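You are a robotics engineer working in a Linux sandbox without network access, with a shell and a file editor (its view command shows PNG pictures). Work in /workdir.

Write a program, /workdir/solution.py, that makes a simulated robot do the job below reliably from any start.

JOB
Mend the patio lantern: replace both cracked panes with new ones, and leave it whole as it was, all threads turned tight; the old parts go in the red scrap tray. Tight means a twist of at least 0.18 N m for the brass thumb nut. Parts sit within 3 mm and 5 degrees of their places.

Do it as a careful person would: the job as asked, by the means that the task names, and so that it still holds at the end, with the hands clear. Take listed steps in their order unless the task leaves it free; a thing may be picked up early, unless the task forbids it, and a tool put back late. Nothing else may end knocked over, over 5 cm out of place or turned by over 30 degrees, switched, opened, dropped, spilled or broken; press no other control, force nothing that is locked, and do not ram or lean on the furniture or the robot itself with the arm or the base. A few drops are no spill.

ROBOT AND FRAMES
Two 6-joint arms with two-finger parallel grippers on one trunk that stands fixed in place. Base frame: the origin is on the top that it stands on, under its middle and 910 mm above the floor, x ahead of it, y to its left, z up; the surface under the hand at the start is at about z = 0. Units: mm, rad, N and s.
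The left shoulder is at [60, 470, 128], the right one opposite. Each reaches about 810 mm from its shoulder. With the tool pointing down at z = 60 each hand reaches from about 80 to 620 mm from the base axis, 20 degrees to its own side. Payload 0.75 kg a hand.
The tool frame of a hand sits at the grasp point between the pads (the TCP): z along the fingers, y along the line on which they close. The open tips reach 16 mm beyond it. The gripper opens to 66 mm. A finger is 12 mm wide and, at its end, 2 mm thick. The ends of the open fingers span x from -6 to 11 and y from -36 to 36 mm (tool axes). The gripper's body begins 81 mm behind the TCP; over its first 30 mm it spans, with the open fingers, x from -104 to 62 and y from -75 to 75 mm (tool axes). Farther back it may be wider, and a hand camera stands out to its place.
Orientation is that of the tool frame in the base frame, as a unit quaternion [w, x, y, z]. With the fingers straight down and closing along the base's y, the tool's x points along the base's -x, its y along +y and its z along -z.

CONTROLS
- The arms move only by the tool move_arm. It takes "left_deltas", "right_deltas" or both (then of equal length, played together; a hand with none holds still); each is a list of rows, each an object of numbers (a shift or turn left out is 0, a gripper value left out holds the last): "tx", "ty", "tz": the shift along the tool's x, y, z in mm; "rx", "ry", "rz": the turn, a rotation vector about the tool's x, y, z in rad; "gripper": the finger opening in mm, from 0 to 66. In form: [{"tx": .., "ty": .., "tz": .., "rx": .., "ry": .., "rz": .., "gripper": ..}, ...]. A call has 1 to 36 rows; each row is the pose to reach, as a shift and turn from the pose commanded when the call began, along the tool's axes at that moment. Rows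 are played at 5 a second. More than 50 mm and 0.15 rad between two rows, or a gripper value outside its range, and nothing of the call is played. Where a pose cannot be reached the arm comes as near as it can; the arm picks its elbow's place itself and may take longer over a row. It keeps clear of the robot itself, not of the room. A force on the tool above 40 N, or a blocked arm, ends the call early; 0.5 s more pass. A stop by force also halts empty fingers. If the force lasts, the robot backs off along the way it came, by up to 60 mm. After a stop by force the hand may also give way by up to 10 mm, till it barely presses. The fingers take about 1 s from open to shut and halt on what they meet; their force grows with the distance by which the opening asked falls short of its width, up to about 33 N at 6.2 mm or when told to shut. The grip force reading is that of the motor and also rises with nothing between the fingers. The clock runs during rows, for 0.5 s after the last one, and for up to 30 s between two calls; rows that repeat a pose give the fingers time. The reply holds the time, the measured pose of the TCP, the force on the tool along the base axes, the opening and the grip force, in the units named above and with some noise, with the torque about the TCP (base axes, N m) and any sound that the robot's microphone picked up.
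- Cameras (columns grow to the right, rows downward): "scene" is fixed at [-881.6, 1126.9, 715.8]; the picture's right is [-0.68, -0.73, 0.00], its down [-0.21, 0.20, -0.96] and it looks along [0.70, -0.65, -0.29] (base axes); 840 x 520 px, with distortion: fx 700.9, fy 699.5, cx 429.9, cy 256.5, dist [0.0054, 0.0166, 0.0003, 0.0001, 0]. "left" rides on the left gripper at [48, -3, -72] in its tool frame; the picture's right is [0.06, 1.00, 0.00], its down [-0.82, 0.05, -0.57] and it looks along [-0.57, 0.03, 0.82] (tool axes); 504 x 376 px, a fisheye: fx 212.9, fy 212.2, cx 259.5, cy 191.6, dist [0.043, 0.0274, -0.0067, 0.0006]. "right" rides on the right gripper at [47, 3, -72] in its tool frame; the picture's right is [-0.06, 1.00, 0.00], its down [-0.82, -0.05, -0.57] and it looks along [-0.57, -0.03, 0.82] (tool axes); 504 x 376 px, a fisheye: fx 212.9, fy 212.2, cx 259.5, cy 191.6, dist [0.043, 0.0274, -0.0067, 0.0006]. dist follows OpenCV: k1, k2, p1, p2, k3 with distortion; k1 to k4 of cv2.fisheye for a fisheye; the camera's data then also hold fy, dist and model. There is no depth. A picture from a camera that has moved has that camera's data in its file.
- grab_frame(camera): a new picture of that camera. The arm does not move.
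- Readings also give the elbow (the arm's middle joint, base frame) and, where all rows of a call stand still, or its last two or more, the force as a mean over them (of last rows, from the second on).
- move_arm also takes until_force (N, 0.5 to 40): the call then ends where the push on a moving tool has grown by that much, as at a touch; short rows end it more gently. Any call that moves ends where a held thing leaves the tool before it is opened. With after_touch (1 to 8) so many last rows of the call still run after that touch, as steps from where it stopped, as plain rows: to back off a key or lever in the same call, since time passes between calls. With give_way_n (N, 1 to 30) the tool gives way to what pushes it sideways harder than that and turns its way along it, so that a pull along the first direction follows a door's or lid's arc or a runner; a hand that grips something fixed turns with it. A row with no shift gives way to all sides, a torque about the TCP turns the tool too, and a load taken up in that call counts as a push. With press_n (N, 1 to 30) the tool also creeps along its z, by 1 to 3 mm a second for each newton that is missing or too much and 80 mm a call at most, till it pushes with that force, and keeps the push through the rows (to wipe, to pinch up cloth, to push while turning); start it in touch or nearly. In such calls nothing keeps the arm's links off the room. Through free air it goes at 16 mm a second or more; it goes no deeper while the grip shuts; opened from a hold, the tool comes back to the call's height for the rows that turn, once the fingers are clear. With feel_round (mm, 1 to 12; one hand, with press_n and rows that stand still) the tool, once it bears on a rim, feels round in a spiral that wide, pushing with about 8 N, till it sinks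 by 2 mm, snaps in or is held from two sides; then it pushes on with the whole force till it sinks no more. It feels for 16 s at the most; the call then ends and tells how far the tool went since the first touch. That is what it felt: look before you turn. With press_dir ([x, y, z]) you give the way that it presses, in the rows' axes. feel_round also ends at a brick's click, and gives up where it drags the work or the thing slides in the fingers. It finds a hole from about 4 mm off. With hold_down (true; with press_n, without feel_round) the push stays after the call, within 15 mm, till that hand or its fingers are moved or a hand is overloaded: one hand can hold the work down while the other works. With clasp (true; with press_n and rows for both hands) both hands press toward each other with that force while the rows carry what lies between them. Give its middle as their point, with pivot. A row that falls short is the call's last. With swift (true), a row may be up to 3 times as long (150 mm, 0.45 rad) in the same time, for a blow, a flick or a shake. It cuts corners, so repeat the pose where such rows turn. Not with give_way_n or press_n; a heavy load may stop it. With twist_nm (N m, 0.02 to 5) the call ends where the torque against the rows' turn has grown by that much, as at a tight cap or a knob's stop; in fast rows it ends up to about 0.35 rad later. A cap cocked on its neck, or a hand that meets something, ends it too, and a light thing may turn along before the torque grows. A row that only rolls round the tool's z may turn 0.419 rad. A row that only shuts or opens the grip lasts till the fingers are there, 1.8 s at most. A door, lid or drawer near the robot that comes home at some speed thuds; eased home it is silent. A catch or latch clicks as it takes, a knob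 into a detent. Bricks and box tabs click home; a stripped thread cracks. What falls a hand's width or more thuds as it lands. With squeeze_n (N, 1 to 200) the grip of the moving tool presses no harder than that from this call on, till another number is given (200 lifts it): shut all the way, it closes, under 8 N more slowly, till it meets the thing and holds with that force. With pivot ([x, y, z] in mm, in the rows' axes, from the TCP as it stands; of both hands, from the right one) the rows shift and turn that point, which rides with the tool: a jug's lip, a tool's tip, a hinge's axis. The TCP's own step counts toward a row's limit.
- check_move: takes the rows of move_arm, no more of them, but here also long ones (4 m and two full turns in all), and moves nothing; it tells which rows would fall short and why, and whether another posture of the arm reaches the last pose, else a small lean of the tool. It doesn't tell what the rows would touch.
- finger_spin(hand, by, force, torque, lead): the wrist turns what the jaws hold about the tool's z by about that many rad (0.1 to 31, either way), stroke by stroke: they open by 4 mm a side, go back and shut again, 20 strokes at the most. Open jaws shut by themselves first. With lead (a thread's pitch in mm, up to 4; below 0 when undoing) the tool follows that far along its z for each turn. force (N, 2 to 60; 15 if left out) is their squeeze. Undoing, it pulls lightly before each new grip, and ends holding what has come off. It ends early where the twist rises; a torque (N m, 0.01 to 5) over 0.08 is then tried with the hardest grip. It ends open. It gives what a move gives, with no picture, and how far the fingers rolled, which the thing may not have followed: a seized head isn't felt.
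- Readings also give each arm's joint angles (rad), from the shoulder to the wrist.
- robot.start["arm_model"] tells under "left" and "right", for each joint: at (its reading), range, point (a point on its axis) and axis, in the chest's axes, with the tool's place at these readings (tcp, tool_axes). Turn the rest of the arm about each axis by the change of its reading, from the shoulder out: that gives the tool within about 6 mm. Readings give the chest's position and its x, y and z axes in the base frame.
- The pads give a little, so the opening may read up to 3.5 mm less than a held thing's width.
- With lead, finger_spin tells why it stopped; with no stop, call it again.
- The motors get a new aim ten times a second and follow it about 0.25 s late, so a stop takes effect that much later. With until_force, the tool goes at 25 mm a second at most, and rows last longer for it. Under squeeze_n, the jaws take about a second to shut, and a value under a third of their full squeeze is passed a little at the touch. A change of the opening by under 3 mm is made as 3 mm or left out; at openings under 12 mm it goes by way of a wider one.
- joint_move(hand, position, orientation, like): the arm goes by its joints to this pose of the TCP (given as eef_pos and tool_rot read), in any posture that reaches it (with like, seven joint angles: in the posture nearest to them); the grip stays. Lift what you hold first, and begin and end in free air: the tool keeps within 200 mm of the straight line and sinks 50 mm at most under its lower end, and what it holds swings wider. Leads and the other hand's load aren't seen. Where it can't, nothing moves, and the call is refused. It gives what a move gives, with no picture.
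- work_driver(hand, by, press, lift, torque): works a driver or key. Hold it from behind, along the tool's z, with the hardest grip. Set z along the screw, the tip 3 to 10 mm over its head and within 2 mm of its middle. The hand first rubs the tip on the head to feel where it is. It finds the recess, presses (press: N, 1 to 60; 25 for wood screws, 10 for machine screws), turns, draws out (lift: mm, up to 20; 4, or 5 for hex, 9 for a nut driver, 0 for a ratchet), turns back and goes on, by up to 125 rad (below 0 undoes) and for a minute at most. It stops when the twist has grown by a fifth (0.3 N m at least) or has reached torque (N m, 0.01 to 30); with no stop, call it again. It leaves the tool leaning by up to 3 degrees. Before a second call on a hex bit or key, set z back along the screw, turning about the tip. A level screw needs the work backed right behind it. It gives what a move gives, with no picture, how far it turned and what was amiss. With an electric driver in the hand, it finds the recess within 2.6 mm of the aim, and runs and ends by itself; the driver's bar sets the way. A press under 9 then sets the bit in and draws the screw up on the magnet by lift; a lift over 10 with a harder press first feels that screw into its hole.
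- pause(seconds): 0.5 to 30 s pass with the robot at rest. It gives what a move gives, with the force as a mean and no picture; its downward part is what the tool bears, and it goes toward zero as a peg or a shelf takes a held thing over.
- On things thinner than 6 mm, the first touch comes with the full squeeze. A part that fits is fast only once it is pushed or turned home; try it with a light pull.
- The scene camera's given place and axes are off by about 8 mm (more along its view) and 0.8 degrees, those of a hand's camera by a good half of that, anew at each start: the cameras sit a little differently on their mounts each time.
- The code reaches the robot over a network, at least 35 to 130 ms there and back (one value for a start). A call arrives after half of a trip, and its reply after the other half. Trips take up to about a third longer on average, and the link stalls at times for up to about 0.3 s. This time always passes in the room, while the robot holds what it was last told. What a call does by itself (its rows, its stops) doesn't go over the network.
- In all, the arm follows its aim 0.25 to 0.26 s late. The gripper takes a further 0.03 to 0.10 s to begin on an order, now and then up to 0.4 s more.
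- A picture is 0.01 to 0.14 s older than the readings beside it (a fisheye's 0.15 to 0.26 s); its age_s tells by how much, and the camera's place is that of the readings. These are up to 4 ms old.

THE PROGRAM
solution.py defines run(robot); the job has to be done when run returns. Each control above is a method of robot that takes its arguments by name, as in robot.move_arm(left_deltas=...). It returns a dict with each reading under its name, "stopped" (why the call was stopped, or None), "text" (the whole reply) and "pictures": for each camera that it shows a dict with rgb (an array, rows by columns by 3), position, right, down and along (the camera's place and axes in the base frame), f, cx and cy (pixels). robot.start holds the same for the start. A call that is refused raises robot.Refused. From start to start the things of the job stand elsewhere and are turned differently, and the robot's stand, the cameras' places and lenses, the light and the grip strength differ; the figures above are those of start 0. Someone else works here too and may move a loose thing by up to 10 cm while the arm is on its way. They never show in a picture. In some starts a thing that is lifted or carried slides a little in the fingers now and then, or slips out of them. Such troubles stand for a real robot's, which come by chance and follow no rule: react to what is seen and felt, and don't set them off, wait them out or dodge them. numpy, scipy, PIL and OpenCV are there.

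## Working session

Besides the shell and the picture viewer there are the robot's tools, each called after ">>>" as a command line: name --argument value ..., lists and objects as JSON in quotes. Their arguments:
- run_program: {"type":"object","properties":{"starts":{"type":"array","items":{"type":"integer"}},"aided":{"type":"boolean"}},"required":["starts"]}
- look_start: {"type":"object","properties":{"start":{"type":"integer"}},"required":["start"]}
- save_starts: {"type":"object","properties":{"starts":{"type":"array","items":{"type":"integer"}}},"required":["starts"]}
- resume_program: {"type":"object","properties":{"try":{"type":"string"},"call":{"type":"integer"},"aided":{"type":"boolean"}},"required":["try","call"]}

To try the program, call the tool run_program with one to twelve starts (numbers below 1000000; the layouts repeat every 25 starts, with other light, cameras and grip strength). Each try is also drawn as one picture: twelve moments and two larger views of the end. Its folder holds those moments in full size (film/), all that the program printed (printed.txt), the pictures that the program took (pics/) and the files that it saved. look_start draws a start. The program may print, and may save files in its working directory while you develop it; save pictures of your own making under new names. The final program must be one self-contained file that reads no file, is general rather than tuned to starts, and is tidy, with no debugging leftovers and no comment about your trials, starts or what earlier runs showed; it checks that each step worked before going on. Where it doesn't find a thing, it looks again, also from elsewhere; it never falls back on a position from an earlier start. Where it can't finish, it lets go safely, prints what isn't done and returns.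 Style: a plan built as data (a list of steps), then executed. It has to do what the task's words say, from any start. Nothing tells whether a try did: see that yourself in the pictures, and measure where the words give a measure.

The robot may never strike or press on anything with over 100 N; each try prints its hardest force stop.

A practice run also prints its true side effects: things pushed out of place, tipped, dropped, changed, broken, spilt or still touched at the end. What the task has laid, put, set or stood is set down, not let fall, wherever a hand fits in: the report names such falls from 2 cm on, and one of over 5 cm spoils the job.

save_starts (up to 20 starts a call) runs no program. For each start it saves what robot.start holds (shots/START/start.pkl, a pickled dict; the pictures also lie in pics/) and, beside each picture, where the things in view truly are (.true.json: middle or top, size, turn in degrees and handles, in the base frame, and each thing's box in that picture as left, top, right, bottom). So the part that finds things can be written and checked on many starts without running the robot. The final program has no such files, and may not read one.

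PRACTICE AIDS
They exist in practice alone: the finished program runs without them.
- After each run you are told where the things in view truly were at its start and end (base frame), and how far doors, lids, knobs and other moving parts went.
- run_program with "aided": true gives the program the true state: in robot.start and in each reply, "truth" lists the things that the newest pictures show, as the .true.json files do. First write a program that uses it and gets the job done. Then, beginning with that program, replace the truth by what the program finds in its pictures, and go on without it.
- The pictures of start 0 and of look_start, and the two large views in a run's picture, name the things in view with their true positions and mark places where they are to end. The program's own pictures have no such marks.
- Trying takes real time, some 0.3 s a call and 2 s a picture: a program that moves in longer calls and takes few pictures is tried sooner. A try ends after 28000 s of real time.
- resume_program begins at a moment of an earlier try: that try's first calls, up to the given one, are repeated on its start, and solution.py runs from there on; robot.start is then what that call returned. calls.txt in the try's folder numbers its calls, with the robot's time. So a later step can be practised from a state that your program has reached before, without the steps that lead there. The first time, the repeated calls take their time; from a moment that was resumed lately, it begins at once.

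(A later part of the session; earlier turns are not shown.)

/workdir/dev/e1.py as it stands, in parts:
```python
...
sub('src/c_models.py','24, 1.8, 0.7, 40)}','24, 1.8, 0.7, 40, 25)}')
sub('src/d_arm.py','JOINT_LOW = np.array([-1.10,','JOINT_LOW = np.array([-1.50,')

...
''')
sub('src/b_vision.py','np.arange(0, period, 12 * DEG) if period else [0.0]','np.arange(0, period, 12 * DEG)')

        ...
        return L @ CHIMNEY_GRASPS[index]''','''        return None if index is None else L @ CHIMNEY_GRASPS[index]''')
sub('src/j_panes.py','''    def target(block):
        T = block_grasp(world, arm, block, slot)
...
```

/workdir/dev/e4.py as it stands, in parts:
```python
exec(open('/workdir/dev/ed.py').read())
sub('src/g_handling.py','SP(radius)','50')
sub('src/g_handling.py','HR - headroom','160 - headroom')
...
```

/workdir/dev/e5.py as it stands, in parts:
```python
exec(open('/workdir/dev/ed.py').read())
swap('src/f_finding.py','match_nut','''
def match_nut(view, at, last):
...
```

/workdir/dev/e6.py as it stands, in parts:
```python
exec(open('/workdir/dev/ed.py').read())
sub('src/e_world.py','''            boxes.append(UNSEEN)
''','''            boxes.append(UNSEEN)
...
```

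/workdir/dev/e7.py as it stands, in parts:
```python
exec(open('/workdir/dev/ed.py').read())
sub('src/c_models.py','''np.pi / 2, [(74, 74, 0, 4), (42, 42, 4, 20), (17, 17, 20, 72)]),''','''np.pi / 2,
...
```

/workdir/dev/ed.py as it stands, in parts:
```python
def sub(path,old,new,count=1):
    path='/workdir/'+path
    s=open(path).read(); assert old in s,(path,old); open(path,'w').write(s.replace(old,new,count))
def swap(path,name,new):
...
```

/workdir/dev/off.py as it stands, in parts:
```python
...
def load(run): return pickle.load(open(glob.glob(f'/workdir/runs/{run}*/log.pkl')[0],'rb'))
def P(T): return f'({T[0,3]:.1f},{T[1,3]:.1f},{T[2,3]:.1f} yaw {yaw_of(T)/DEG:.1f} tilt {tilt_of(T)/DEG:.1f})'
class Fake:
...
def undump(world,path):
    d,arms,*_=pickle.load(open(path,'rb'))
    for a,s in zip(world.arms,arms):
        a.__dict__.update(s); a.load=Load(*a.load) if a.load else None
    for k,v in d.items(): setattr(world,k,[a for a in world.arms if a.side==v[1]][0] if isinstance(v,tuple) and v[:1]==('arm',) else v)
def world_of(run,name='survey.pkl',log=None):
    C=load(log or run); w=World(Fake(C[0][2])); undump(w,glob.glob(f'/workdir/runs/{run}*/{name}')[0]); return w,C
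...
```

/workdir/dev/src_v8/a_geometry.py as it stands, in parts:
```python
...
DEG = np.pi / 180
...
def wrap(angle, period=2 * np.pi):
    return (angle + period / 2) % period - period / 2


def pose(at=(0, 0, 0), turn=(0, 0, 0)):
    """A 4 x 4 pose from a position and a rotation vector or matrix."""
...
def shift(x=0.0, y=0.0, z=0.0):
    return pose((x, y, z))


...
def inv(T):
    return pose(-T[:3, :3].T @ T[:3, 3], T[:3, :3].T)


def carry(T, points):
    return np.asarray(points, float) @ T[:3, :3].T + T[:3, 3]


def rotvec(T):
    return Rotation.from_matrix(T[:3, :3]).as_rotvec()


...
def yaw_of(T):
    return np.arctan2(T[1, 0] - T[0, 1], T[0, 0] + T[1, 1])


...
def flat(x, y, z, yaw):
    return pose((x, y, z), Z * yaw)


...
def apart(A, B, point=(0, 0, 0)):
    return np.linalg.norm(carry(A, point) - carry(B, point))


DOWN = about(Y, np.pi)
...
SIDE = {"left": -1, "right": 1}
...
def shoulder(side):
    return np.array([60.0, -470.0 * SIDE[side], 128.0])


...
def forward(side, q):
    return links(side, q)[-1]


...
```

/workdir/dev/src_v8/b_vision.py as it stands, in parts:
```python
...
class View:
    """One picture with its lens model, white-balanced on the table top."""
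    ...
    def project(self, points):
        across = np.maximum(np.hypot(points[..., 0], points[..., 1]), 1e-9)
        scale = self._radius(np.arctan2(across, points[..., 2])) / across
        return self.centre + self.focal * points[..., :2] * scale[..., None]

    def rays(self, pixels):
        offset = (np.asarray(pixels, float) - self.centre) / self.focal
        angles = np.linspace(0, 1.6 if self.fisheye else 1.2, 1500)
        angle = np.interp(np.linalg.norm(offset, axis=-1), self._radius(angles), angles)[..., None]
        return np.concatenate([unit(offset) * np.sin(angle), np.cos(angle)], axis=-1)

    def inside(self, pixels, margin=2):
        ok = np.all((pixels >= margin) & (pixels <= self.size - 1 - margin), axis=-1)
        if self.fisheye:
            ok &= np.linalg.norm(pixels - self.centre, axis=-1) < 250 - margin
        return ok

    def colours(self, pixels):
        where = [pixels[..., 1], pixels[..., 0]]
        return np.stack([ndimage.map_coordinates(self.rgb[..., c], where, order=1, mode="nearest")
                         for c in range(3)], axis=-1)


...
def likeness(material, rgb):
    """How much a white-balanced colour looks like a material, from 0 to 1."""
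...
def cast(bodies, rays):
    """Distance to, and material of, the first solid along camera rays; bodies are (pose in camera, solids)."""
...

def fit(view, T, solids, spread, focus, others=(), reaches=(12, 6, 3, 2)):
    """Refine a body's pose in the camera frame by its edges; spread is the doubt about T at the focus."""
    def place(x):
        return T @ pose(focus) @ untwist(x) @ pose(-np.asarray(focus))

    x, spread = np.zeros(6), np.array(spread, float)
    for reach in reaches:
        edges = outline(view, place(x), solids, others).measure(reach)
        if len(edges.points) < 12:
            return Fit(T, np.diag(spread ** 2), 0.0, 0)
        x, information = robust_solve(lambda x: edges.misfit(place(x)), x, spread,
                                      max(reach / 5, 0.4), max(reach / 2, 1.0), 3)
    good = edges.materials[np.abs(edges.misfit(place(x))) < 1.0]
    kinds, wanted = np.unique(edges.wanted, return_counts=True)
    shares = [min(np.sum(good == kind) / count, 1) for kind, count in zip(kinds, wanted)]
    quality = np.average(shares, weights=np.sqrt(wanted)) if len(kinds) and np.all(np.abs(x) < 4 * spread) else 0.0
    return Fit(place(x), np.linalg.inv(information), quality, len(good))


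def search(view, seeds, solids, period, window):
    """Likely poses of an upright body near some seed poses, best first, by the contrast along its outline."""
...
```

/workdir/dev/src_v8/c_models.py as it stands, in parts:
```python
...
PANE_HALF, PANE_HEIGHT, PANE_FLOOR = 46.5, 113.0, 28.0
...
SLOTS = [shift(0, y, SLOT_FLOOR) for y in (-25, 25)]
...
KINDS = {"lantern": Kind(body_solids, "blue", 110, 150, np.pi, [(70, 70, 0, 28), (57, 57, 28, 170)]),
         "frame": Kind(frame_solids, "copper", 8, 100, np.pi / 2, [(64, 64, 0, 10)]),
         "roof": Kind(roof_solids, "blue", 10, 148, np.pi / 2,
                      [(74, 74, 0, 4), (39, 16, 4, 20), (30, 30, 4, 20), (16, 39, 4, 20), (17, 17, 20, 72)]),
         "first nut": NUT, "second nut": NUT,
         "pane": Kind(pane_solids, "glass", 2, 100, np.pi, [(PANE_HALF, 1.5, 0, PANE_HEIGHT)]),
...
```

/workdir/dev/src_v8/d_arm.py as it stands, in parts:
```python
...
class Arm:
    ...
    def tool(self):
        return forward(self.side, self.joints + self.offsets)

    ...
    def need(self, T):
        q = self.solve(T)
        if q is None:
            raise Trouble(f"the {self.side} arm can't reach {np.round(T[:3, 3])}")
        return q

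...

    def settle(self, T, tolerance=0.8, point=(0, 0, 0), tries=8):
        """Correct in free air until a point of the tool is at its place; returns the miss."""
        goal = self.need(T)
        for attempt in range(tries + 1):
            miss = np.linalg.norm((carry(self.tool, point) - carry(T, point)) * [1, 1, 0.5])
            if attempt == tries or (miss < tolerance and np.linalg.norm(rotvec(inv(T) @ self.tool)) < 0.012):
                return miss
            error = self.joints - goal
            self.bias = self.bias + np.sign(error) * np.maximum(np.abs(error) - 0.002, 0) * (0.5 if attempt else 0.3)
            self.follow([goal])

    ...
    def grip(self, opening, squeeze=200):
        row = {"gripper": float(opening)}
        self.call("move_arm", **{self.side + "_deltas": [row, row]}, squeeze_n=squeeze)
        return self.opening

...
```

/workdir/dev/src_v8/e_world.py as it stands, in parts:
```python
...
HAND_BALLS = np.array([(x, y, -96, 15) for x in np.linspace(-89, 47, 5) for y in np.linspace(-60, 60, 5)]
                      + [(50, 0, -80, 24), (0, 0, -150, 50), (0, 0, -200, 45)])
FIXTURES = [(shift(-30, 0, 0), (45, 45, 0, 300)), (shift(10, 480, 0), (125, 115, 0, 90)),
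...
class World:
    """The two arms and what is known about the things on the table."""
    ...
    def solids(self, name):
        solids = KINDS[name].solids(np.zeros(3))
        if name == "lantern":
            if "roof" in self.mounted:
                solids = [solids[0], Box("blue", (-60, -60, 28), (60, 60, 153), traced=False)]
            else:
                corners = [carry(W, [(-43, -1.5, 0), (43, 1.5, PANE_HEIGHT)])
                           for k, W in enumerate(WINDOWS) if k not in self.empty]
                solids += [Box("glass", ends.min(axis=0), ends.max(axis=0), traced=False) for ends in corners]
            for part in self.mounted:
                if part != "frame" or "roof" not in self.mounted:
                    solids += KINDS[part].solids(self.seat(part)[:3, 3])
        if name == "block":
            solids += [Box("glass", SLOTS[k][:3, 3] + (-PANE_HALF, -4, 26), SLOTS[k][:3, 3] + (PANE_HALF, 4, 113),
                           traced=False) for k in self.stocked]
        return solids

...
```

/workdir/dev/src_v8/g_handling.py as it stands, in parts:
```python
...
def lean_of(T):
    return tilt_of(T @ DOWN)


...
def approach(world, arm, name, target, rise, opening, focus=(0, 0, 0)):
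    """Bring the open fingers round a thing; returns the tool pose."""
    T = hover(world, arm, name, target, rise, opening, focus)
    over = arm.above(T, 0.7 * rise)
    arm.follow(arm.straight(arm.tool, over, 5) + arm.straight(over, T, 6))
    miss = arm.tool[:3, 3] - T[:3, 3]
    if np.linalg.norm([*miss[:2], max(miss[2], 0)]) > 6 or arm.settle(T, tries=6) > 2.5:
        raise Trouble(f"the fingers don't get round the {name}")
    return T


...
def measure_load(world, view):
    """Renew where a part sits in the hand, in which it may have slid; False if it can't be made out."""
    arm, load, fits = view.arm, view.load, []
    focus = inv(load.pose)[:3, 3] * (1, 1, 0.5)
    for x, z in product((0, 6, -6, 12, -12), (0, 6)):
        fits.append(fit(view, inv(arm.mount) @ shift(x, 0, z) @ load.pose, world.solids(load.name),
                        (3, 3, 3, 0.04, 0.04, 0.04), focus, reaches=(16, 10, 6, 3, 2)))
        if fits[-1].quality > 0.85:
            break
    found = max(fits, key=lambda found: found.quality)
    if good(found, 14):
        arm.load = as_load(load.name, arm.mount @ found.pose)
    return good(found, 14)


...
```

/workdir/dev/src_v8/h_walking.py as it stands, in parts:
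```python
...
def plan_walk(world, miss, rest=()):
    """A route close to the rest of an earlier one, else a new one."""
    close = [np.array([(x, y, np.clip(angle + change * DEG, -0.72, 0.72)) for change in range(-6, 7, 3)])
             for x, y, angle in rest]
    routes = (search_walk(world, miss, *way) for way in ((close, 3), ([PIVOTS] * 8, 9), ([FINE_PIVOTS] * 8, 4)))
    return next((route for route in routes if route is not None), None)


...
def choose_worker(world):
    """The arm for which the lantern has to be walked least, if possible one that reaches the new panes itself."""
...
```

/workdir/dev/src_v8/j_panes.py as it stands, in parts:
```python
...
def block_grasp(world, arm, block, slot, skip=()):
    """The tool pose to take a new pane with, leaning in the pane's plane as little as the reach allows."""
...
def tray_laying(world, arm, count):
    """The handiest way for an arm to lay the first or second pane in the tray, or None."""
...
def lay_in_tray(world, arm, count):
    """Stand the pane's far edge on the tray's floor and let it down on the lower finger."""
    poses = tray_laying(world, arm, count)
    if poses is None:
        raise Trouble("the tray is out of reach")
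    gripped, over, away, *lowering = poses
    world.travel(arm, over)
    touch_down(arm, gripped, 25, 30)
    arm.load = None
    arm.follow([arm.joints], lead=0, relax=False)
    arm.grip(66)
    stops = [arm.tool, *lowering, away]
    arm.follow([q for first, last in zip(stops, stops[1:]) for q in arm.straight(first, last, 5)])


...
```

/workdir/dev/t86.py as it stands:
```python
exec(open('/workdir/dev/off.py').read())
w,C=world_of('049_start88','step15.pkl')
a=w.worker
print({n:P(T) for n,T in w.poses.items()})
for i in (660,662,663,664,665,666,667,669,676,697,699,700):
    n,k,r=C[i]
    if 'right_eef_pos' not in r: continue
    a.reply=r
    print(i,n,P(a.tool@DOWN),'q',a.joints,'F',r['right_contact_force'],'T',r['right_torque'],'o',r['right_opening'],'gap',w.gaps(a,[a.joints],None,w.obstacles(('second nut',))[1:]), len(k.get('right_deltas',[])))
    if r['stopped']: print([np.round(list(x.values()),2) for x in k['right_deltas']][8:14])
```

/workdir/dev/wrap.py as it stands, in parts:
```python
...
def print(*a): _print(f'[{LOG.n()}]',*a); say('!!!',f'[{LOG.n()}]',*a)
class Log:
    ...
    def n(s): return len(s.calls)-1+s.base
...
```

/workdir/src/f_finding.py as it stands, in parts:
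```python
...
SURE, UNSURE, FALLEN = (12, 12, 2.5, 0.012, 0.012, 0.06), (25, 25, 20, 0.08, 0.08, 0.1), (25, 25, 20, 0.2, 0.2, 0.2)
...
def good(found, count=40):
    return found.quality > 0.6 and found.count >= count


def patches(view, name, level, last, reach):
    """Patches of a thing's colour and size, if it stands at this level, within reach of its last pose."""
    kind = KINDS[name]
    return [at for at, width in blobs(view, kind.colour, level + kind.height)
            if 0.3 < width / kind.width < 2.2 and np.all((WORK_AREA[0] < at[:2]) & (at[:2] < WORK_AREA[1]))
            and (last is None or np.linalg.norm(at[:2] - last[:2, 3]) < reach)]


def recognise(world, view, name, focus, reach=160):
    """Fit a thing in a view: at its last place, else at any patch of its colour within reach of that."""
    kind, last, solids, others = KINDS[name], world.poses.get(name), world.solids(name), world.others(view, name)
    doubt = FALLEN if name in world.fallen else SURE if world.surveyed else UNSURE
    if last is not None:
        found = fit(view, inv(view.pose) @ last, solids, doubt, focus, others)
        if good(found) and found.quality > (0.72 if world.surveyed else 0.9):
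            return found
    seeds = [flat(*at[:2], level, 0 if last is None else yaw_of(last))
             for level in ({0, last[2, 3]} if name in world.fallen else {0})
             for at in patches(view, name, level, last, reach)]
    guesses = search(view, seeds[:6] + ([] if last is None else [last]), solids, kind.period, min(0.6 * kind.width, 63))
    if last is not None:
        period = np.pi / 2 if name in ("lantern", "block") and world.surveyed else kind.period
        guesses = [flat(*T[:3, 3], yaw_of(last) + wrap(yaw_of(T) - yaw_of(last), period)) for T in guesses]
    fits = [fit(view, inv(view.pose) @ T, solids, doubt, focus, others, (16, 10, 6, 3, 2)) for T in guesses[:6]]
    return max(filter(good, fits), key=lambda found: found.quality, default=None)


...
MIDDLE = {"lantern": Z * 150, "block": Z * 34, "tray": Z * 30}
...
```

```bash
cd /workdir && cat > /tmp/e.py <<'EOF'
exec(open('/workdir/dev/ed.py').read())
f='src/f_finding.py'
swap(f,'recognise','''
def stray_wood(view, T, bodies):
    """The share of the wood round the block at T that no body accounts for. Its panes can feign its edges."""
    pixels = view.project(carry(T, list(product(range(-90, 91, 3), range(-85, 86, 3), [34]))))
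    wood = pixels[view.inside(pixels) & (likeness("wood", view.colours(pixels)) > 0.5)]
    return np.sum(cast(bodies, view.rays(wood))[1] == "") / max(len(wood), 1)


def recognise(world, view, name, focus, reach=160):
    """Fit a thing in a view: at its last place, else at any patch of its colour within reach of that."""
    def fitted(T, reaches):
        found = fit(view, inv(view.pose) @ T, solids, doubt, focus, others, reaches)
        stray = stray_wood(view, found.pose, [(found.pose, solids), *others]) if name == "block" else 0.0
        return found._replace(quality=found.quality - 10 * stray)

    kind, last, solids, others = KINDS[name], world.poses.get(name), world.solids(name), world.others(view, name)
    doubt = FALLEN if name in world.fallen else SURE if world.surveyed else UNSURE
    if last is not None:
        found = fitted(last, (12, 6, 3, 2))
        if good(found) and found.quality > (0.72 if world.surveyed else 0.9):
            return found
    seeds = [flat(*at[:2], level, 0 if last is None else yaw_of(last))
             for level in ({0, last[2, 3]} if name in world.fallen else {0})
             for at in patches(view, name, level, last, reach)]
    guesses = search(view, seeds[:6] + ([] if last is None else [last]), solids, kind.period, min(0.6 * kind.width, 63))
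    if last is not None:
        period = np.pi / 2 if name in ("lantern", "block") and world.surveyed else kind.period
        guesses = [flat(*T[:3, 3], yaw_of(last) + wrap(yaw_of(T) - yaw_of(last), period)) for T in guesses]
    fits = [fitted(T, (16, 10, 6, 3, 2)) for T in guesses[:6]]
    return max(filter(good, fits), key=lambda found: found.quality, default=None)
''')
sub('src/b_vision.py','def fit(view, T, solids, spread, focus, others=(), reaches=(12, 6, 3, 2)):','def fit(view, T, solids, spread, focus, others=(), reaches=(16, 10, 6, 3, 2)):')
sub('src/g_handling.py','(3, 3, 3, 0.04, 0.04, 0.04), focus, reaches=(16, 10, 6, 3, 2)))','(3, 3, 3, 0.04, 0.04, 0.04), focus))')
sub(f,'    def fitted(T, reaches):\n        found = fit(view, inv(view.pose) @ T, solids, doubt, focus, others, reaches)','    def fitted(T, **options):\n        found = fit(view, inv(view.pose) @ T, solids, doubt, focus, others, **options)')
sub(f,'fitted(last, (12, 6, 3, 2))','fitted(last, reaches=(12, 6, 3, 2))')
sub(f,'''    fits = [fitted(T, (16, 10, 6, 3, 2)) for T in guesses[:6]]
    return max(filter(good, fits), key''','''    return max(filter(good, map(fitted, guesses[:6])), key''')
sub('src/e_world.py','(-PANE_HALF, -4, 26), SLOTS[k][:3, 3] + (PANE_HALF, 4, 113)','(-PANE_HALF, -5, 26), SLOTS[k][:3, 3] + (PANE_HALF, 5, 113)')
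sub('src/e_world.py','''                      + [(50, 0, -80, 24), (0, 0, -150, 50), (0, 0, -200, 45)])''','''                      + [(50, 0, -80, 24), (-89, -14, -124, 24), (-89, 14, -124, 24), (0, 0, -150, 50),
                         (0, 0, -200, 45)])''')
EOF
python /tmp/e.py; cat > dev/t93.py <<'EOF'
exec(open('/workdir/dev/off.py').read())
part=int(sys.argv[1])
D=(pickle.load(open('dev/blocks0.pkl','rb'))+pickle.load(open('dev/blocks1.pkl','rb')))[part::2]
w=World(Fake(load('049_start93')[0][2])); rng=np.random.default_rng(part); n=np.zeros((4,3),int)
for d in D:
    w.poses,w.mounted,w.empty,w.stocked=d['poses'],d['mounted'],d['empty'],d['stocked']; w.surveyed=True
    v=View(d['pic']); v.pose=d['pose']; v.load=None; T=flat(243,468,0,92.6*DEG) if d['run']=='049_start93' else d['T']
    for i,M in enumerate((np.eye(4),shift(y=27),shift(y=-27),flat(*rng.uniform(-65,65,2),0,rng.uniform(-0.6,0.6)))):
        w.poses['block']=T@M
        f=recognise(w,v,'block',MIDDLE['block'])
        k=1 if f is None else 0 if apart(v.pose@f.pose,T,(50,0,34))<5 else 2
        n[i,k]+=1
        if k: print(d['run'],d['call'],i,'NONE' if f is None else (P(inv(T)@v.pose@f.pose),round(f.quality,2),f.count))
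print(n)
EOF
python dev/t93.py 0 > /tmp/a & python dev/t93.py 1 > /tmp/b; wait; cat /tmp/a /tmp/b; python dev/t86.py | grep gap | cut -c1-60,120-220
```

```text
044_start68 68 2 NONE
049_start93 68 2 NONE
049_start93 410 0 NONE
049_start93 410 1 NONE
049_start93 410 2 NONE
049_start93 410 3 NONE
047_start86 355 2 NONE
[[57  1  0]
 [57  1  0]
 [54  4  0]
 [57  1  0]]
049_start93 399 2 NONE
049_start93 399 3 NONE
049_start93 418 0 NONE
049_start93 418 1 NONE
049_start93 418 2 NONE
049_start93 418 3 NONE
044_start63 44 1 NONE
049_start98 489 3 NONE
[[56  1  0]
 [55  2  0]
 [55  2  0]
 [54  3  0]]
660 pause (169.7,-270.2,80.4 yaw 90.1 tilt 0.3) q [ 1.08 -0., -0.02] o 39.2 gap [11.76] 0
662 move_arm (178.1,-263.9,36.5 yaw 89.1 tilt 4.1) q [ 1.06  0.0, 0.03] o 39.2 gap [-3.13] 15
663 joint_move (177.9,-264.6,37.0 yaw 89.1 tilt 3.9) q [ 1.01, 0.04, 0.0] o 39.2 gap [-2.94] 0
664 move_arm (178.3,-263.6,37.1 yaw 89.3 tilt 4.2) q [ 1.06 0.04, 0.01] o 53.2 gap [-2.88] 2
665 move_arm (179.2,-262.4,83.4 yaw 89.5 tilt 4.4) q [ 1.05 0.09, -0.01] o 53.2 gap [15.44] 16
666 move_arm (171.1,-270.1,81.2 yaw 90.0 tilt 0.1) q [ 1.07 , -0.08, -0.01] o 38.4 gap [12.25] 5
667 pause (171.1,-270.0,81.3 yaw 90.0 tilt 0.1) q [ 1.07 -0..08, -0.04] o 38.4 gap [12.26] 0
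669 move_arm (174.7,-265.5,40.3 yaw 90.1 tilt 3.0) q [ 1.07 , -0.12, 0.0] o 38.4 gap [-3.73] 15
676 move_arm (175.1,-266.3,35.4 yaw 90.1 tilt 2.9) q [ 1.06 0.08, 0.04] o 38.4 gap [-4.52] 15
697 pause (172.0,-271.8,79.0 yaw 90.0 tilt 0.4) q [ 1.07 -0.03, 0.04] o 38.0 gap [10.43] 0
699 move_arm (171.3,-271.0,18.7 yaw 89.9 tilt 0.1) q [ 1.07 , 0.03, 0.0] o 38.0 gap [-6.59] 15
700 move_arm (171.1,-270.2,18.7 yaw 89.9 tilt 0.2) q [ 1.07 -0.05, -0.01] o 38.0 gap [-6.85] 4
```

```bash
cd /workdir && for s in 91 92 94 95 98; do echo "##### $s"; grep -B4 -A4 '^!!!' runs/049_start$s/out.txt | cut -c1-210; done; grep -n "tray (" runs/049_start92/out.txt | cut -c1-170
```

```text
##### 91
[524 t1000] descend False z 139.9 miss [1.02 0.11 3.46] bear 6.6 F [-0.1  0.9  6.8] o 21.5 
=== STEP 12 call 527 t 1006: put back the roof
[530 t1010] recognise right lantern (195.1,-58.2,0.1 yaw 29.1 tilt 0.3) q 0.84 n 360 <patio lantern [194.0, -56.0, 85.0] 29.0 0> 
[533 t1016] recognise right roof (392.9,-221.0,0.3 yaw 0.1 tilt 0.1) q 1.00 n 194 <lantern roof [392.0, -218.0, 36.0] 0.0 0> 
!!! [540] put back the roof: the fingers don't get round the roof
[546 t1041] recognise right lantern (194.7,-59.0,0.2 yaw 29.2 tilt 0.1) q 0.85 n 367 <patio lantern [194.0, -56.0, 85.0] 29.0 0> 
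[549 t1047] recognise right roof (392.7,-220.9,0.5 yaw 0.2 tilt 0.1) q 1.00 n 196 <lantern roof [392.0, -218.0, 36.0] 0.0 0> 
[556 t1060] approach right roof at (392.7,-220.9,44.0 yaw 45.2 tilt 0.0) err [ 0.23 -0.95 -0.46 -0.04  0.17 -0.02] q [ 0.62  0.33  1.75  0.06  1.06 -0.15] 
[557 t1061] seize right roof F [-1.3 -1.1 -0.5] o 33.2 
--
[651 t1193] descend True z 166.2 miss [-0.27 -0.7  -1.08] bear -2.0 F [3.4 8.5 1.7] o 23.2 
[660 t1202] descend False z 158.7 miss [-0.3  -0.75  4.4 ] bear 7.0 F [-0.2  3.   8.1] o 23.2 
=== STEP 14 call 663 t 1208: tighten the first nut
[667 t1218] recognise right lantern (195.5,-59.3,0.6 yaw 29.3 tilt 0.4) q 0.89 n 117 <patio lantern [194.0, -56.0, 85.0] 29.0 0> 
!!! [674] tighten the first nut: the fingers don't get round the lantern
[679 t1238] recognise right lantern (195.2,-58.8,0.7 yaw 29.2 tilt 0.3) q 0.89 n 118 <patio lantern [194.0, -56.0, 85.0] 29.0 0> 
[686 t1249] approach right lantern at (214.6,12.8,182.2 yaw -130.7 tilt 0.0) err [ 0.8   1.71  2.1  -0.02 -0.01  0.13] q [ 1.24  0.55  0.93  0.06  1.66 -2.74] 
[688 t1254] resisting_twist 0.04 q5 2.73 
[688 t1254] felt_place [1.59 0.76] grip [ 0.82 -0.02] end [ 2.02 -1.22] 
##### 92
[489 t987] descend False z 21.9 miss [1.12 1.85 8.6 ] bear 13.3 F [ 1.4  4.  14.4] o 1.8 
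=== STEP 11 call 492 t 992: put back the frame
[495 t998] recognise right lantern (216.7,-63.1,1.6 yaw 8.8 tilt 0.4) q 1.00 n 159 <patio lantern [217.0, -62.0, 85.0] 9.0 0> 
[498 t1005] recognise right frame (409.5,-200.4,1.4 yaw 0.1 tilt 0.3) q 0.93 n 260 <lantern frame [412.0, -198.0, 5.0] 0.0 0> 
!!! [499] put back the frame: the fingers don't get round the frame
[504 t1020] recognise right lantern (216.3,-63.3,1.6 yaw 9.0 tilt 0.4) q 1.00 n 164 <patio lantern [217.0, -62.0, 85.0] 9.0 0> 
[507 t1027] recognise right frame (454.3,-252.3,2.0 yaw 4.3 tilt 0.2) q 1.00 n 229 <lantern frame [458.0, -249.0, 5.0] 5.0 0> (2.2s)
[511 t1047] recognise right frame (453.8,-251.9,1.7 yaw 4.5 tilt 0.2) q 1.00 n 281 <lantern frame [458.0, -249.0, 5.0] 5.0 0> 
[512 t1051] approach right frame at (457.9,-304.7,16.5 yaw -175.5 tilt 0.0) err [-0.71 -0.03 -0.52 -0.07  0.07 -0.07] q [ 0.41  0.43  1.71 -0.03  0.98 -2.83] (5.4s)
##### 94
[640 t1181] descend True z 166.9 miss [-0.11 -0.49  0.1 ] bear 0.4 F [1.5 4.3 2.3] o 24.4 
[643 t1184] descend False z 159.4 miss [-0.47 -0.83  4.52] bear 6.5 F [-0.6  5.4  8.5] o 24.0 
=== STEP 14 call 646 t 1190: tighten the first nut
[650 t1200] recognise right lantern (213.6,-61.5,1.2 yaw 36.7 tilt 0.0) q 0.94 n 162 <patio lantern [214.0, -61.0, 85.0] 37.0 0> 
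!!! [657] tighten the first nut: the fingers don't get round the lantern
[662 t1219] recognise right lantern (213.9,-61.4,0.9 yaw 36.8 tilt 0.1) q 0.95 n 170 <patio lantern [214.0, -61.0, 85.0] 37.0 0> 
[669 t1230] approach right lantern at (224.3,11.8,182.5 yaw -128.8 tilt 0.0) err [ 0.37  1.94 -0.02 -0.16 -0.09  0.1 ] q [ 1.25  0.56  0.89 -0.02  1.67 -2.74] 
[671 t1235] resisting_twist 0.03 q5 2.73 
[671 t1235] felt_place [-0.25 -0.21] grip [-0.15 -0.12] end [-0.34  0.18] 
##### 95
=== STEP 11 call 473 t 933: put back the frame
[476 t937] recognise right lantern (226.1,-102.4,1.5 yaw 56.5 tilt 0.4) q 1.00 n 217 <patio lantern [223.0, -103.0, 85.0] 57.0 0> 
[479 t947] recognise right frame (310.7,-519.7,3.1 yaw -60.0 tilt 0.9) q 1.00 n 290 <lantern frame [307.0, -521.0, 5.0] -60.0 0> 
[486 t959] approach right frame at (284.2,-473.8,16.5 yaw 30.0 tilt 0.0) err [-0.87 -1.05 -1.55  0.26 -0.23 -0.32] q [ 0.   -0.14  2.52 -0.06  0.77 -0.57] (1.0s)
!!! [487] put back the frame: the fingers have missed the frame
[492 t974] recognise right lantern (226.4,-101.1,1.4 yaw 56.6 tilt 0.4) q 0.98 n 161 <patio lantern [223.0, -103.0, 85.0] 57.0 0> 
[495 t982] recognise right frame (384.6,-567.8,2.3 yaw -63.4 tilt 1.2) q 0.99 n 155 <lantern frame [380.0, -568.0, 5.0] -63.0 0> (1.8s)
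[498 t988] recognise right frame (383.5,-566.8,3.8 yaw -63.5 tilt 0.9) q 1.00 n 292 <lantern frame [380.0, -568.0, 5.0] -63.0 0> 
[505 t1000] approach right frame at (359.8,-519.4,16.5 yaw 26.5 tilt 0.0) err [-0.6  -0.64 -1.96  0.31 -0.24 -0.04] q [-0.14  0.09  2.24 -0.06  0.82 -0.65] (3.2s)
##### 98
[747 t1418] resisting_twist 0.31 q5 -2.64 
=== STEP 15 call 749 t 1422: put back the second nut
[753 t1435] match_nut right d 163 s 0.94 (289.4,-640.5,0.0 yaw 0.0 tilt 0.0) mid [ 289.36 -640.46    8.5 ] <brass thumb nut [299.0, -636.0, 9.0] -174.0 0> <brass thumb nut [315.0, -37.0, 165.0] -157.0 0> 
[754 t1439] approach right second nut at (289.4,-640.5,18.5 yaw 0.0 tilt 0.0) err [ 0.27 -0.41  0.   -0.08  0.   -0.04] q [-0.64  0.03  2.31  0.04  0.76 -0.73] 
!!! [755] put back the second nut: the fingers have missed the second nut
[760 t1448] match_nut right d 162 s 0.94 (199.3,-601.8,0.0 yaw 0.0 tilt 0.0) mid [ 199.29 -601.84    8.5 ] <brass thumb nut [210.0, -600.0, 9.0] -175.0 0> <brass thumb nut [315.0, -37.0, 165.0] -157.0 0> 
[763 t1453] match_nut right d 161 s 0.95 (199.6,-603.2,0.0 yaw 0.0 tilt 0.0) mid [ 199.6  -603.24    8.5 ] <brass thumb nut [210.0, -600.0, 9.0] -175.0 0> <brass thumb nut [315.0, -37.0, 165.0] -157.0 0> 
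[769 t1464] approach right second nut at (199.6,-603.2,18.5 yaw -45.0 tilt 0.0) err [-0.25 -0.22 -1.02 -0.07  0.16 -0.04] q [-0.77 -0.26  2.62  0.04  0.73 -0.07] (1.1s)
[770 t1465] seize right second nut F [ 0.5 -1.  -0.3] o 24.8 
11:[20 t24] recognise left tray (279.1,215.8,-3.7 yaw 89.6 tilt 0.6) q 0.89 n 83 <red scrap tray [279.0, 214.0, 15.0] 90.0 0> 
13:[20 t24] recognise right tray (278.7,220.7,-6.0 yaw 89.7 tilt 0.5) q 0.91 n 48 <red scrap tray [279.0, 214.0, 15.0] 90.0 0> 
20:[43 t96] recognise left tray (277.3,208.9,-5.7 yaw 90.0 tilt 0.2) q 0.95 n 148 <red scrap tray [279.0, 214.0, 15.0] 90.0 0> 
118:[276 t602] recognise left tray (277.5,211.2,-5.4 yaw 90.3 tilt 0.1) q 0.91 n 119 <red scrap tray [279.0, 214.0, 15.0] 90.0 0> 
129:[319 t694] recognise left tray (275.2,201.2,-3.3 yaw 90.3 tilt 0.0) q 0.93 n 164 <red scrap tray [277.0, 202.0, 15.0] 90.0 0> 
132:[323 t706] recognise left tray (275.2,201.5,-3.3 yaw 90.4 tilt 0.0) q 0.93 n 171 <red scrap tray [277.0, 202.0, 15.0] 90.0 0> 
143:[370 t806] recognise left tray (275.3,199.9,-2.9 yaw 90.1 tilt 0.5) q 0.93 n 165 <red scrap tray [277.0, 202.0, 15.0] 90.0 0> 
```

```bash
cd /workdir && sed -n 116,130p runs/049_start92/out.txt | cut -c1-200; cat > dev/t94.py <<'EOF'
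exec(open('/workdir/dev/off.py').read())
for run,st,calls in (('049_start91',14,range(668,675)),('049_start91',14,range(680,687)),('049_start94',14,range(651,658)),('049_start91',12,range(534,541))):
    w,C=world_of(run,f'step{st}.pkl'); a=w.worker; print(run)
    q0=None
    for i in calls:
        n,k,r=C[i]; a.reply=r; q=a.joints; q0=q if q0 is None else q0
        print(i,n,len(k.get(a.side+'_deltas',[])),P(a.tool@DOWN),'dq mrad',(q-q0)*1000,'F',r[a.side+'_contact_force'], 'last row',np.array(list(k[a.side+'_deltas'][-1].values()))[:3])
w,C=world_of('049_start92','step7.pkl'); a=w.arms[0]
for i in range(296,318):
    n,k,r=C[i]
    if 'left_eef_pos' in r:
        a.reply=r; print(i,n,len(k.get('left_deltas',[])),carry(inv(w.poses['tray']),a.tool[:3,3]),r['left_contact_force'],r['left_opening'],[t['centre'] for t in r.get('truth',[]) if t['name']=='red scrap tray'])
EOF
python dev/t94.py
```

```text
[273 t595] recognise right frame (409.4,-200.5,1.5 yaw 0.1 tilt 0.3) q 0.90 n 256 <lantern frame [412.0, -198.0, 5.0] 0.0 0> 
=== STEP 7 call 273 t 595: scrap the first cracked pane
[276 t602] recognise left tray (277.5,211.2,-5.4 yaw 90.3 tilt 0.1) q 0.91 n 119 <red scrap tray [279.0, 214.0, 15.0] 90.0 0> 
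[280 t613] recognise right lantern (216.7,-63.1,1.5 yaw 8.9 tilt 0.5) q 0.99 n 193 <patio lantern [217.0, -62.0, 85.0] 9.0 0> 
[283 t619] approach right lantern at (212.3,-113.3,128.9 yaw 8.9 tilt 0.0) err [ 0.35  0.61 -0.52 -0.19 -0.12  0.07] q [ 1.19  0.14  1.72 -0.03  1.24  1.01] 
[284 t620] seize right pane F [-0.7 -2.3  0. ] o 1.8 
[291 t643] seize left pane F [0.9 0.2 0.3] o 1.8 
[294 t652] free_place left pane (340.0,30.0,0.0 yaw 120.0 tilt 0.0) lean 0 
[297 t659] pane_ends 2.8 2.2 
[297 t659] measure_pane True 
[300 t667] descend True z 93.6 miss [ 0.46  0.   -0.4 ] bear 1.6 F [ 0.2 -1.2  1.6] o 1.8 
[313 t679] descend False z 38.6 miss [ 0.58 -0.05 37.11] bear 6.3 F [-1.8 -0.7  6.3] o 1.9 
[313 t679] touch_down 7.1 at (297.7,304.0,5.5 yaw 165.4 tilt 44.8) 
[319 t694] recognise left tray (275.2,201.2,-3.3 yaw 90.3 tilt 0.0) q 0.93 n 164 <red scrap tray [277.0, 202.0, 15.0] 90.0 0> 
[319 t694] panes_in_tray 1 
049_start91
668 move_arm 11 (218.8,11.8,179.8 yaw -130.8 tilt 0.2) dq mrad [0. 0. 0. 0. 0. 0.] F [2.1, 6.6, 2.4] last row [-0.16  0.11 33.3 ]
669 move_arm 4 (216.0,12.4,182.3 yaw -130.7 tilt 0.2) dq mrad [  5.51   1.89 -11.59   0.15  12.26   3.51] F [1.9, 4.6, 2.1] last row [-0.59 -1.   -0.57]
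670 move_arm 4 (216.4,11.0,178.8 yaw -130.6 tilt 0.3) dq mrad [ 5.55 -0.89  5.01 -4.02  2.86  2.51] F [-0.3, -1.3, -1.1] last row [0.02 0.   0.33]
671 move_arm 4 (215.4,12.1,181.3 yaw -130.6 tilt 0.1) dq mrad [ 6.99  0.54 -6.01 -1.27  9.47  2.83] F [0.1, 0.2, -0.7] last row [ 0.44 -0.35 -1.68]
672 move_arm 4 (216.2,13.6,185.8 yaw -130.6 tilt 0.5) dq mrad [  6.59   0.04 -20.18  -1.62  12.85   2.9 ] F [-0.4, -2.7, -1.2] last row [0.07 0.36 0.61]
673 move_arm 4 (216.7,11.8,183.2 yaw -130.7 tilt 0.0) dq mrad [  4.93   0.78 -12.84  -2.67  14.75   2.78] F [-1.8, -5.4, -2.4] last row [-0.71  0.51  1.89]
674 move_arm 4 (217.0,12.2,185.7 yaw -130.7 tilt 0.2) dq mrad [  4.12   0.25 -20.25  -1.36  18.44   2.43] F [-0.7, -2.5, -1.4] last row [ 0.14 -0.45  0.06]
049_start91
680 move_arm 10 (218.0,12.2,180.4 yaw -130.6 tilt 0.1) dq mrad [0. 0. 0. 0. 0. 0.] F [1.0, 3.7, 1.5] last row [ 0.64  1.67 33.54]
681 move_arm 4 (215.9,12.3,180.4 yaw -130.5 tilt 0.1) dq mrad [ 3.39  1.28 -2.13  1.53  4.9   1.87] F [-0.5, -0.2, -1.6] last row [-0.37 -0.54 -0.5 ]
682 move_arm 4 (216.1,12.4,181.5 yaw -130.9 tilt 0.0) dq mrad [ 3.65  1.09 -5.54  0.08  6.95  8.45] F [0.7, 3.2, 1.7] last row [ 0.14 -0.06 -0.32]
683 move_arm 4 (216.3,12.5,183.1 yaw -130.4 tilt 0.2) dq mrad [ 2.82 -1.29 -6.8   1.41  6.58 -1.11] F [-0.2, -1.0, -0.8] last row [0.04 0.08 0.28]
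684 move_arm 4 (215.9,12.0,182.1 yaw -130.8 tilt 0.1) dq mrad [ 3.18  0.62 -6.7   1.6  10.03  5.61] F [0.2, 0.6, -0.4] last row [-0.08 -0.13  0.2 ]
685 move_arm 4 (216.3,12.7,180.6 yaw -130.8 tilt 0.2) dq mrad [ 2.4  -0.46  0.22  2.77 -0.06  5.31] F [2.5, 7.0, 3.0] last row [ 0.01 -0.01  0.1 ]
686 move_arm 4 (216.4,12.3,180.1 yaw -130.8 tilt 0.0) dq mrad [3.04 0.48 0.19 0.04 1.93 5.72] F [2.7, 6.2, 2.1] last row [-0.27 -0.1  -0.76]
049_start94
651 move_arm 9 (228.2,10.8,181.4 yaw -128.8 tilt 0.2) dq mrad [0. 0. 0. 0. 0. 0.] F [-0.3, 0.8, -0.9] last row [-1.44 -0.84 33.01]
652 move_arm 4 (227.4,10.6,185.5 yaw -128.9 tilt 0.2) dq mrad [  0.84  -1.36 -11.43   1.31  11.35   2.59] F [1.3, 2.5, 1.9] last row [-0.38 -0.69 -0.39]
653 move_arm 4 (226.8,11.7,178.6 yaw -128.8 tilt 0.3) dq mrad [ 2.51  7.58 -3.31  1.63  2.8   2.68] F [2.3, 7.0, 2.6] last row [-0.26 -0.61  0.71]
654 move_arm 4 (226.6,10.9,180.0 yaw -128.8 tilt 0.2) dq mrad [2.43 1.38 2.26 1.53 0.58 2.6 ] F [2.3, 7.8, 2.9] last row [-0.17  0.15 -1.45]
655 move_arm 4 (226.4,11.3,183.1 yaw -128.8 tilt 0.2) dq mrad [ 3.13 -1.03 -3.93  1.3   3.56  3.19] F [-0.7, -4.9, -2.3] last row [ 0.22 -0.07 -0.53]
656 move_arm 4 (226.7,11.0,182.0 yaw -128.8 tilt 0.2) dq mrad [ 2.3   3.11 -7.38  1.52  8.5   2.35] F [-0.7, 0.4, 0.3] last row [-0.03  0.18  0.62]
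657 move_arm 4 (226.7,10.3,183.3 yaw -128.8 tilt 0.1) dq mrad [ 1.91 -2.36 -2.38  1.42  6.14  1.96] F [-1.5, -5.0, -2.7] last row [ 0.02 -0.11  0.38]
049_start91
534 move_arm 15 (395.5,-220.9,43.0 yaw 44.9 tilt 0.2) dq mrad [0. 0. 0. 0. 0. 0.] F [-0.3, -0.4, -0.6] last row [-0.7  -5.76 61.88]
535 move_arm 4 (394.4,-221.7,42.7 yaw 45.0 tilt 0.2) dq mrad [-0.57  0.13  0.97  1.62  4.84 -3.87] F [1.0, 1.0, -0.7] last row [ 0.33  0.3  -0.18]
536 move_arm 4 (393.8,-221.7,41.4 yaw 45.0 tilt 0.1) dq mrad [ 1.25 -0.01  6.47 -0.97 -2.11 -1.06] F [0.4, 0.2, -1.1] last row [ 0.09  0.41 -0.38]
537 move_arm 4 (393.6,-221.4,42.9 yaw 45.1 tilt 0.1) dq mrad [ 1.44 -3.89  6.58  0.62 -0.7  -3.41] F [2.2, 1.2, -0.3] last row [ 0.02 -0.06 -0.54]
538 move_arm 4 (395.3,-220.9,45.1 yaw 45.1 tilt 0.3) dq mrad [ 1.58 -4.69 -0.27 -2.9   3.48 -1.24] F [0.7, 0.8, 0.6] last row [ 0.04 -0.11  0.45]
539 move_arm 4 (393.3,-222.2,42.7 yaw 45.0 tilt 0.1) dq mrad [ 1.31 -4.16  8.1  -1.05  0.41 -0.83] F [-2.2, -1.2, -0.8] last row [ 0.45 -0.08  0.75]
540 move_arm 4 (396.5,-219.7,46.6 yaw 45.1 tilt 0.6) dq mrad [-0.21 -5.17 -5.36  2.65  3.9  -5.61] F [-0.7, -0.7, 0.1] last row [-0.38 -0.03 -0.12]
296 pause 0 [-174.33  -57.29  220.3 ] [-1.6, 5.2, 0.6] 1.8 [[279.0, 214.0, 15.0]]
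298 move_arm 19 [ 24.93   5.03 113.47] [-0.4, 0.7, -0.4] 1.8 [[279.0, 214.0, 15.0]]
299 move_arm 4 [ 26.29   6.12 103.88] [0.6, -1.6, 2.7] 1.8 [[279.0, 214.0, 15.0]]
300 move_arm 4 [25.51  5.52 93.18] [0.2, -1.2, 1.6] 1.8 [[279.0, 214.0, 15.0]]
301 move_arm 2 [25.77  5.75 90.92] [-0.2, 0.1, 1.8] 1.8 [[279.0, 214.0, 15.0]]
302 move_arm 2 [25.48  5.75 90.13] [1.1, -0.9, 1.6] 1.8 [[279.0, 214.0, 15.0]]
303 move_arm 2 [25.7   5.57 88.65] [0.2, -0.2, 2.6] 1.8 [[279.0, 214.0, 15.0]]
304 move_arm 2 [25.6   5.57 88.17] [-1.1, -0.4, 1.5] 1.8 [[279.0, 214.0, 15.0]]
305 move_arm 2 [25.47  5.9  86.13] [0.2, -1.1, 1.4] 1.8 [[279.0, 214.0, 15.0]]
306 move_arm 2 [25.04  5.51 83.46] [0.5, -0.7, 1.7] 1.8 [[279.0, 214.0, 15.0]]
307 move_arm 2 [25.15  5.62 82.78] [0.0, 0.0, 1.4] 1.8 [[279.0, 214.0, 15.0]]
308 move_arm 2 [25.22  5.74 81.13] [0.4, -0.8, 1.7] 1.8 [[279.0, 214.0, 15.0]]
309 move_arm 2 [25.37  5.56 79.45] [0.6, -0.2, 1.7] 1.8 [[279.0, 214.0, 15.0]]
310 move_arm 2 [25.28  5.68 77.39] [-0.8, -0.5, 1.4] 1.8 [[279.0, 214.0, 15.0]]
311 move_arm 2 [25.09  5.58 77.  ] [-0.4, -1.3, 3.8] 1.8 [[279.0, 214.0, 15.0]]
312 move_arm 2 [25.22  5.58 76.5 ] [0.2, -2.2, 4.0] 1.8 [[279.0, 214.0, 15.0]]
313 move_arm 2 [25.46  5.39 75.7 ] [-1.8, -0.7, 6.3] 1.9 [[279.0, 214.0, 15.0]]
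314 move_arm 1 [25.46  5.39 75.6 ] [-1.3, 1.2, 0.1] 1.9 [[279.0, 214.0, 15.0]]
315 move_arm 2 [25.09  5.48 75.73] [-0.3, 1.8, -1.9] 66.0 [[279.0, 214.0, 15.0]]
316 move_arm 29 [-18.57   8.35  89.99] [0.8, -1.4, -0.2] 66.0 [[277.0, 202.0, 15.0]]
317 move_arm 17 [ 27.86 -20.13 219.4 ] [1.1, -2.1, 1.5] 66.0 [[277.0, 202.0, 15.0]]
```

```bash
cd /workdir && cat > /tmp/e.py <<'EOF'
exec(open('/workdir/dev/ed.py').read())
sub('src/d_arm.py','''        """Correct in free air until a point of the tool is at its place; returns the miss."""
        goal = self.need(T)
        for attempt in range(tries + 1):
            miss = np.linalg.norm((carry(self.tool, point) - carry(T, point)) * [1, 1, 0.5])
            if attempt == tries or (miss < tolerance and np.linalg.norm(rotvec(inv(T) @ self.tool)) < 0.012):
                return miss''','''        """Correct in free air until the tool is at its place, asking less with each try; returns the miss."""
        goal = self.need(T)
        for attempt in range(tries + 1):
            miss, skew = np.linalg.norm((self.tool - T)[:3, 3] * [1, 1, 0.5]), np.linalg.norm(rotvec(inv(T) @ self.tool))
            if attempt == tries or max(miss / tolerance, skew / 0.012) < 1 + attempt / 4:
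                return miss''')
sub('src/d_arm.py','def settle(self, T, tolerance=0.8, point=(0, 0, 0), tries=8):','def settle(self, T, tolerance=0.8, tries=8):')
sub('src/g_handling.py','arm.settle(T, tries=6) > 2.5','arm.settle(T) > 3')
sub('src/d_arm.py','def settle(self, T, tolerance=0.8, tries=8):','def settle(self, T, tolerance=0.8):')
sub('src/d_arm.py','''        for attempt in range(tries + 1):
            miss, skew = np.linalg.norm((self.tool - T)[:3, 3] * [1, 1, 0.5]), np.linalg.norm(rotvec(inv(T) @ self.tool))
            if attempt == tries or max(miss / tolerance, skew / 0.012) < 1 + attempt / 4:''','''        for attempt in range(9):
            miss = np.linalg.norm((self.tool - T)[:3, 3] * [1, 1, 0.5])
            if attempt == 8 or max(miss / tolerance, np.linalg.norm(rotvec(inv(T) @ self.tool)) / 0.012) < 1 + attempt / 4:''')
sub('src/d_arm.py','''            if attempt == 8 or max(miss / tolerance, np.linalg.norm(rotvec(inv(T) @ self.tool)) / 0.012) < 1 + attempt / 4:''','''            skew = np.linalg.norm(rotvec(inv(T) @ self.tool))
            if attempt == 8 or max(miss / tolerance, skew / 0.012) < 1 + attempt / 4:''')
sub('src/j_panes.py','''    arm.grip(66)
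    stops = [arm.tool, *lowering, away]''','''    arm.grip(66)
    early = shift(z=np.clip((arm.tool - gripped)[2, 3], 0, 5))
    stops = [arm.tool, *(early @ T for T in lowering), away]''')
EOF
python /tmp/e.py; grep -n "settle(" src/*.py; cat > dev/t95.py <<'EOF'
exec(open('/workdir/dev/off.py').read())
import os
part=int(sys.argv[1])
NEW=HAND_BALLS; OLD=np.array([b for b in HAND_BALLS if b[2]!=-124])
runs=[os.path.basename(d) for p in ('047','049') for d in sorted(glob.glob(f'/workdir/runs/{p}_*'))]+['033_start49','048_start83']
for run in runs[part::2]:
    if not os.path.exists(f'/workdir/runs/{run}/step2.pkl'): continue
    out=[]; C=load(run)
    for HAND_BALLS in (OLD,NEW):
        w=World(Fake(C[0][2])); undump(w,f'/workdir/runs/{run}/step2.pkl')
        for a in w.arms:
            q=a.need(pose(shoulder(a.side) + (250, 0, 210)) @ DOWN); r=dict(a.reply); T=forward(a.side,q)
            x,y,z,ww=Rotation.from_matrix(T[:3,:3]).as_quat(); r[a.side+'_eef_pos']=T[:3,3]; r[a.side+'_tool_rot']=[ww,x,y,z]
            r[a.side+'_joint angles']=np.insert(q*[SIDE[a.side],1,1,SIDE[a.side],1,SIDE[a.side]],2,0); a.reply=r
        try:
            worker,miss=choose_worker(w); s=f'{worker.side} {len(plan_walk(w,miss))}'
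        except Trouble as e: s=str(e)
        if os.path.exists(f'/workdir/runs/{run}/step7.pkl'):
            undump(w,f'/workdir/runs/{run}/step7.pkl')
            s+=' tray '+''.join('LR'[i] if tray_laying(w,a,1) else '-' for i,a in enumerate(w.arms))
            s+=' block '+str([None if T is None else round(lean_of(T)/DEG) for T in (block_grasp(w,w.worker,w.poses['block'],k) for k in (0,1))])
        out.append(s)
    print(run,out, '' if out[0]==out[1] else '<<<<<')
EOF
python dev/t95.py 0 > /tmp/a & python dev/t95.py 1 > /tmp/b; wait; cat /tmp/a /tmp/b
```

```text
src/d_arm.py:184:    def settle(self, T, tolerance=0.8):
src/g_handling.py:57:    if np.linalg.norm([*miss[:2], max(miss[2], 0)]) > 6 or arm.settle(T) > 3:
src/i_parts.py:193:            arm.settle(shift(z=world.mounted[name]) @ T, 1.0)
src/i_parts.py:243:        arm.settle(shift(z=world.mounted[name]) @ T, 0.8)
src/j_panes.py:82:        taker.settle(T @ shift(z=depth), 1.5)
src/j_panes.py:199:        arm.settle(pane @ PANE_GRASP)
047_start75 ['left 2 tray -R block [0, 0]', 'left 2 tray -R block [0, 0]'] 
047_start77 ['right 1 tray L- block [0, 0]', 'right 1 tray L- block [0, 0]'] 
047_start79 ['right 2 tray L- block [0, 0]', 'right 2 tray L- block [0, 0]'] 
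047_start81 ['right 1 tray L- block [0, 0]', 'right 1 tray L- block [0, 0]'] 
047_start85 ['right 3 tray L- block [0, 0]', 'right 3 tray L- block [0, 0]'] 
049_start87 ['right 1 tray L- block [0, 0]', 'right 1 tray L- block [0, 0]'] 
049_start89 ['left 2 tray -R block [0, 0]', 'left 2 tray -R block [0, 0]'] 
049_start91 ['right 1 tray L- block [0, 0]', 'right 1 tray L- block [0, 0]'] 
049_start93 ['left 3 tray LR block [0, 0]', 'left 3 tray LR block [0, 0]'] 
049_start95 ['right 2 tray L- block [0, 0]', 'right 2 tray L- block [0, 0]'] 
049_start97 ['right 1 tray L- block [0, 0]', 'right 1 tray L- block [0, 0]'] 
033_start49 ['right 1 tray L- block [0, 0]', 'right 1 tray L- block [0, 0]'] 
047_start76 ['right 4 tray L- block [0, 0]', 'right 4 tray L- block [0, 0]'] 
047_start78 ['left 0 tray L- block [20, 15]', 'left 0 tray L- block [20, 15]'] 
047_start80 ['right 4 tray L- block [0, 0]', 'right 4 tray L- block [0, 0]'] 
047_start82 ['left 3 tray LR block [0, 0]', 'left 3 tray LR block [0, 0]'] 
047_start84 ['right 2 tray L- block [0, 0]', 'right 2 tray L- block [0, 0]'] 
047_start86 ['left 2 tray LR block [0, 0]', 'left 2 tray LR block [0, 0]'] 
049_start88 ['right 1 tray L- block [0, 0]', 'right 1 tray L- block [0, 0]'] 
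049_start90 ['right 5 tray L- block [0, 0]', 'right 5 tray L- block [0, 0]'] 
049_start92 ['right 2 tray L- block [0, 0]', 'right 2 tray L- block [0, 0]'] 
049_start94 ['right 2 tray L- block [0, 0]', 'right 2 tray L- block [0, 0]'] 
049_start96 ['left 1 tray -R block [0, 0]', 'left 1 tray -R block [0, 0]'] 
049_start98 ['right 3 tray L- block [0, 0]', 'right 3 tray L- block [0, 0]'] 
048_start83 ['right 1', 'right 1'] 
```

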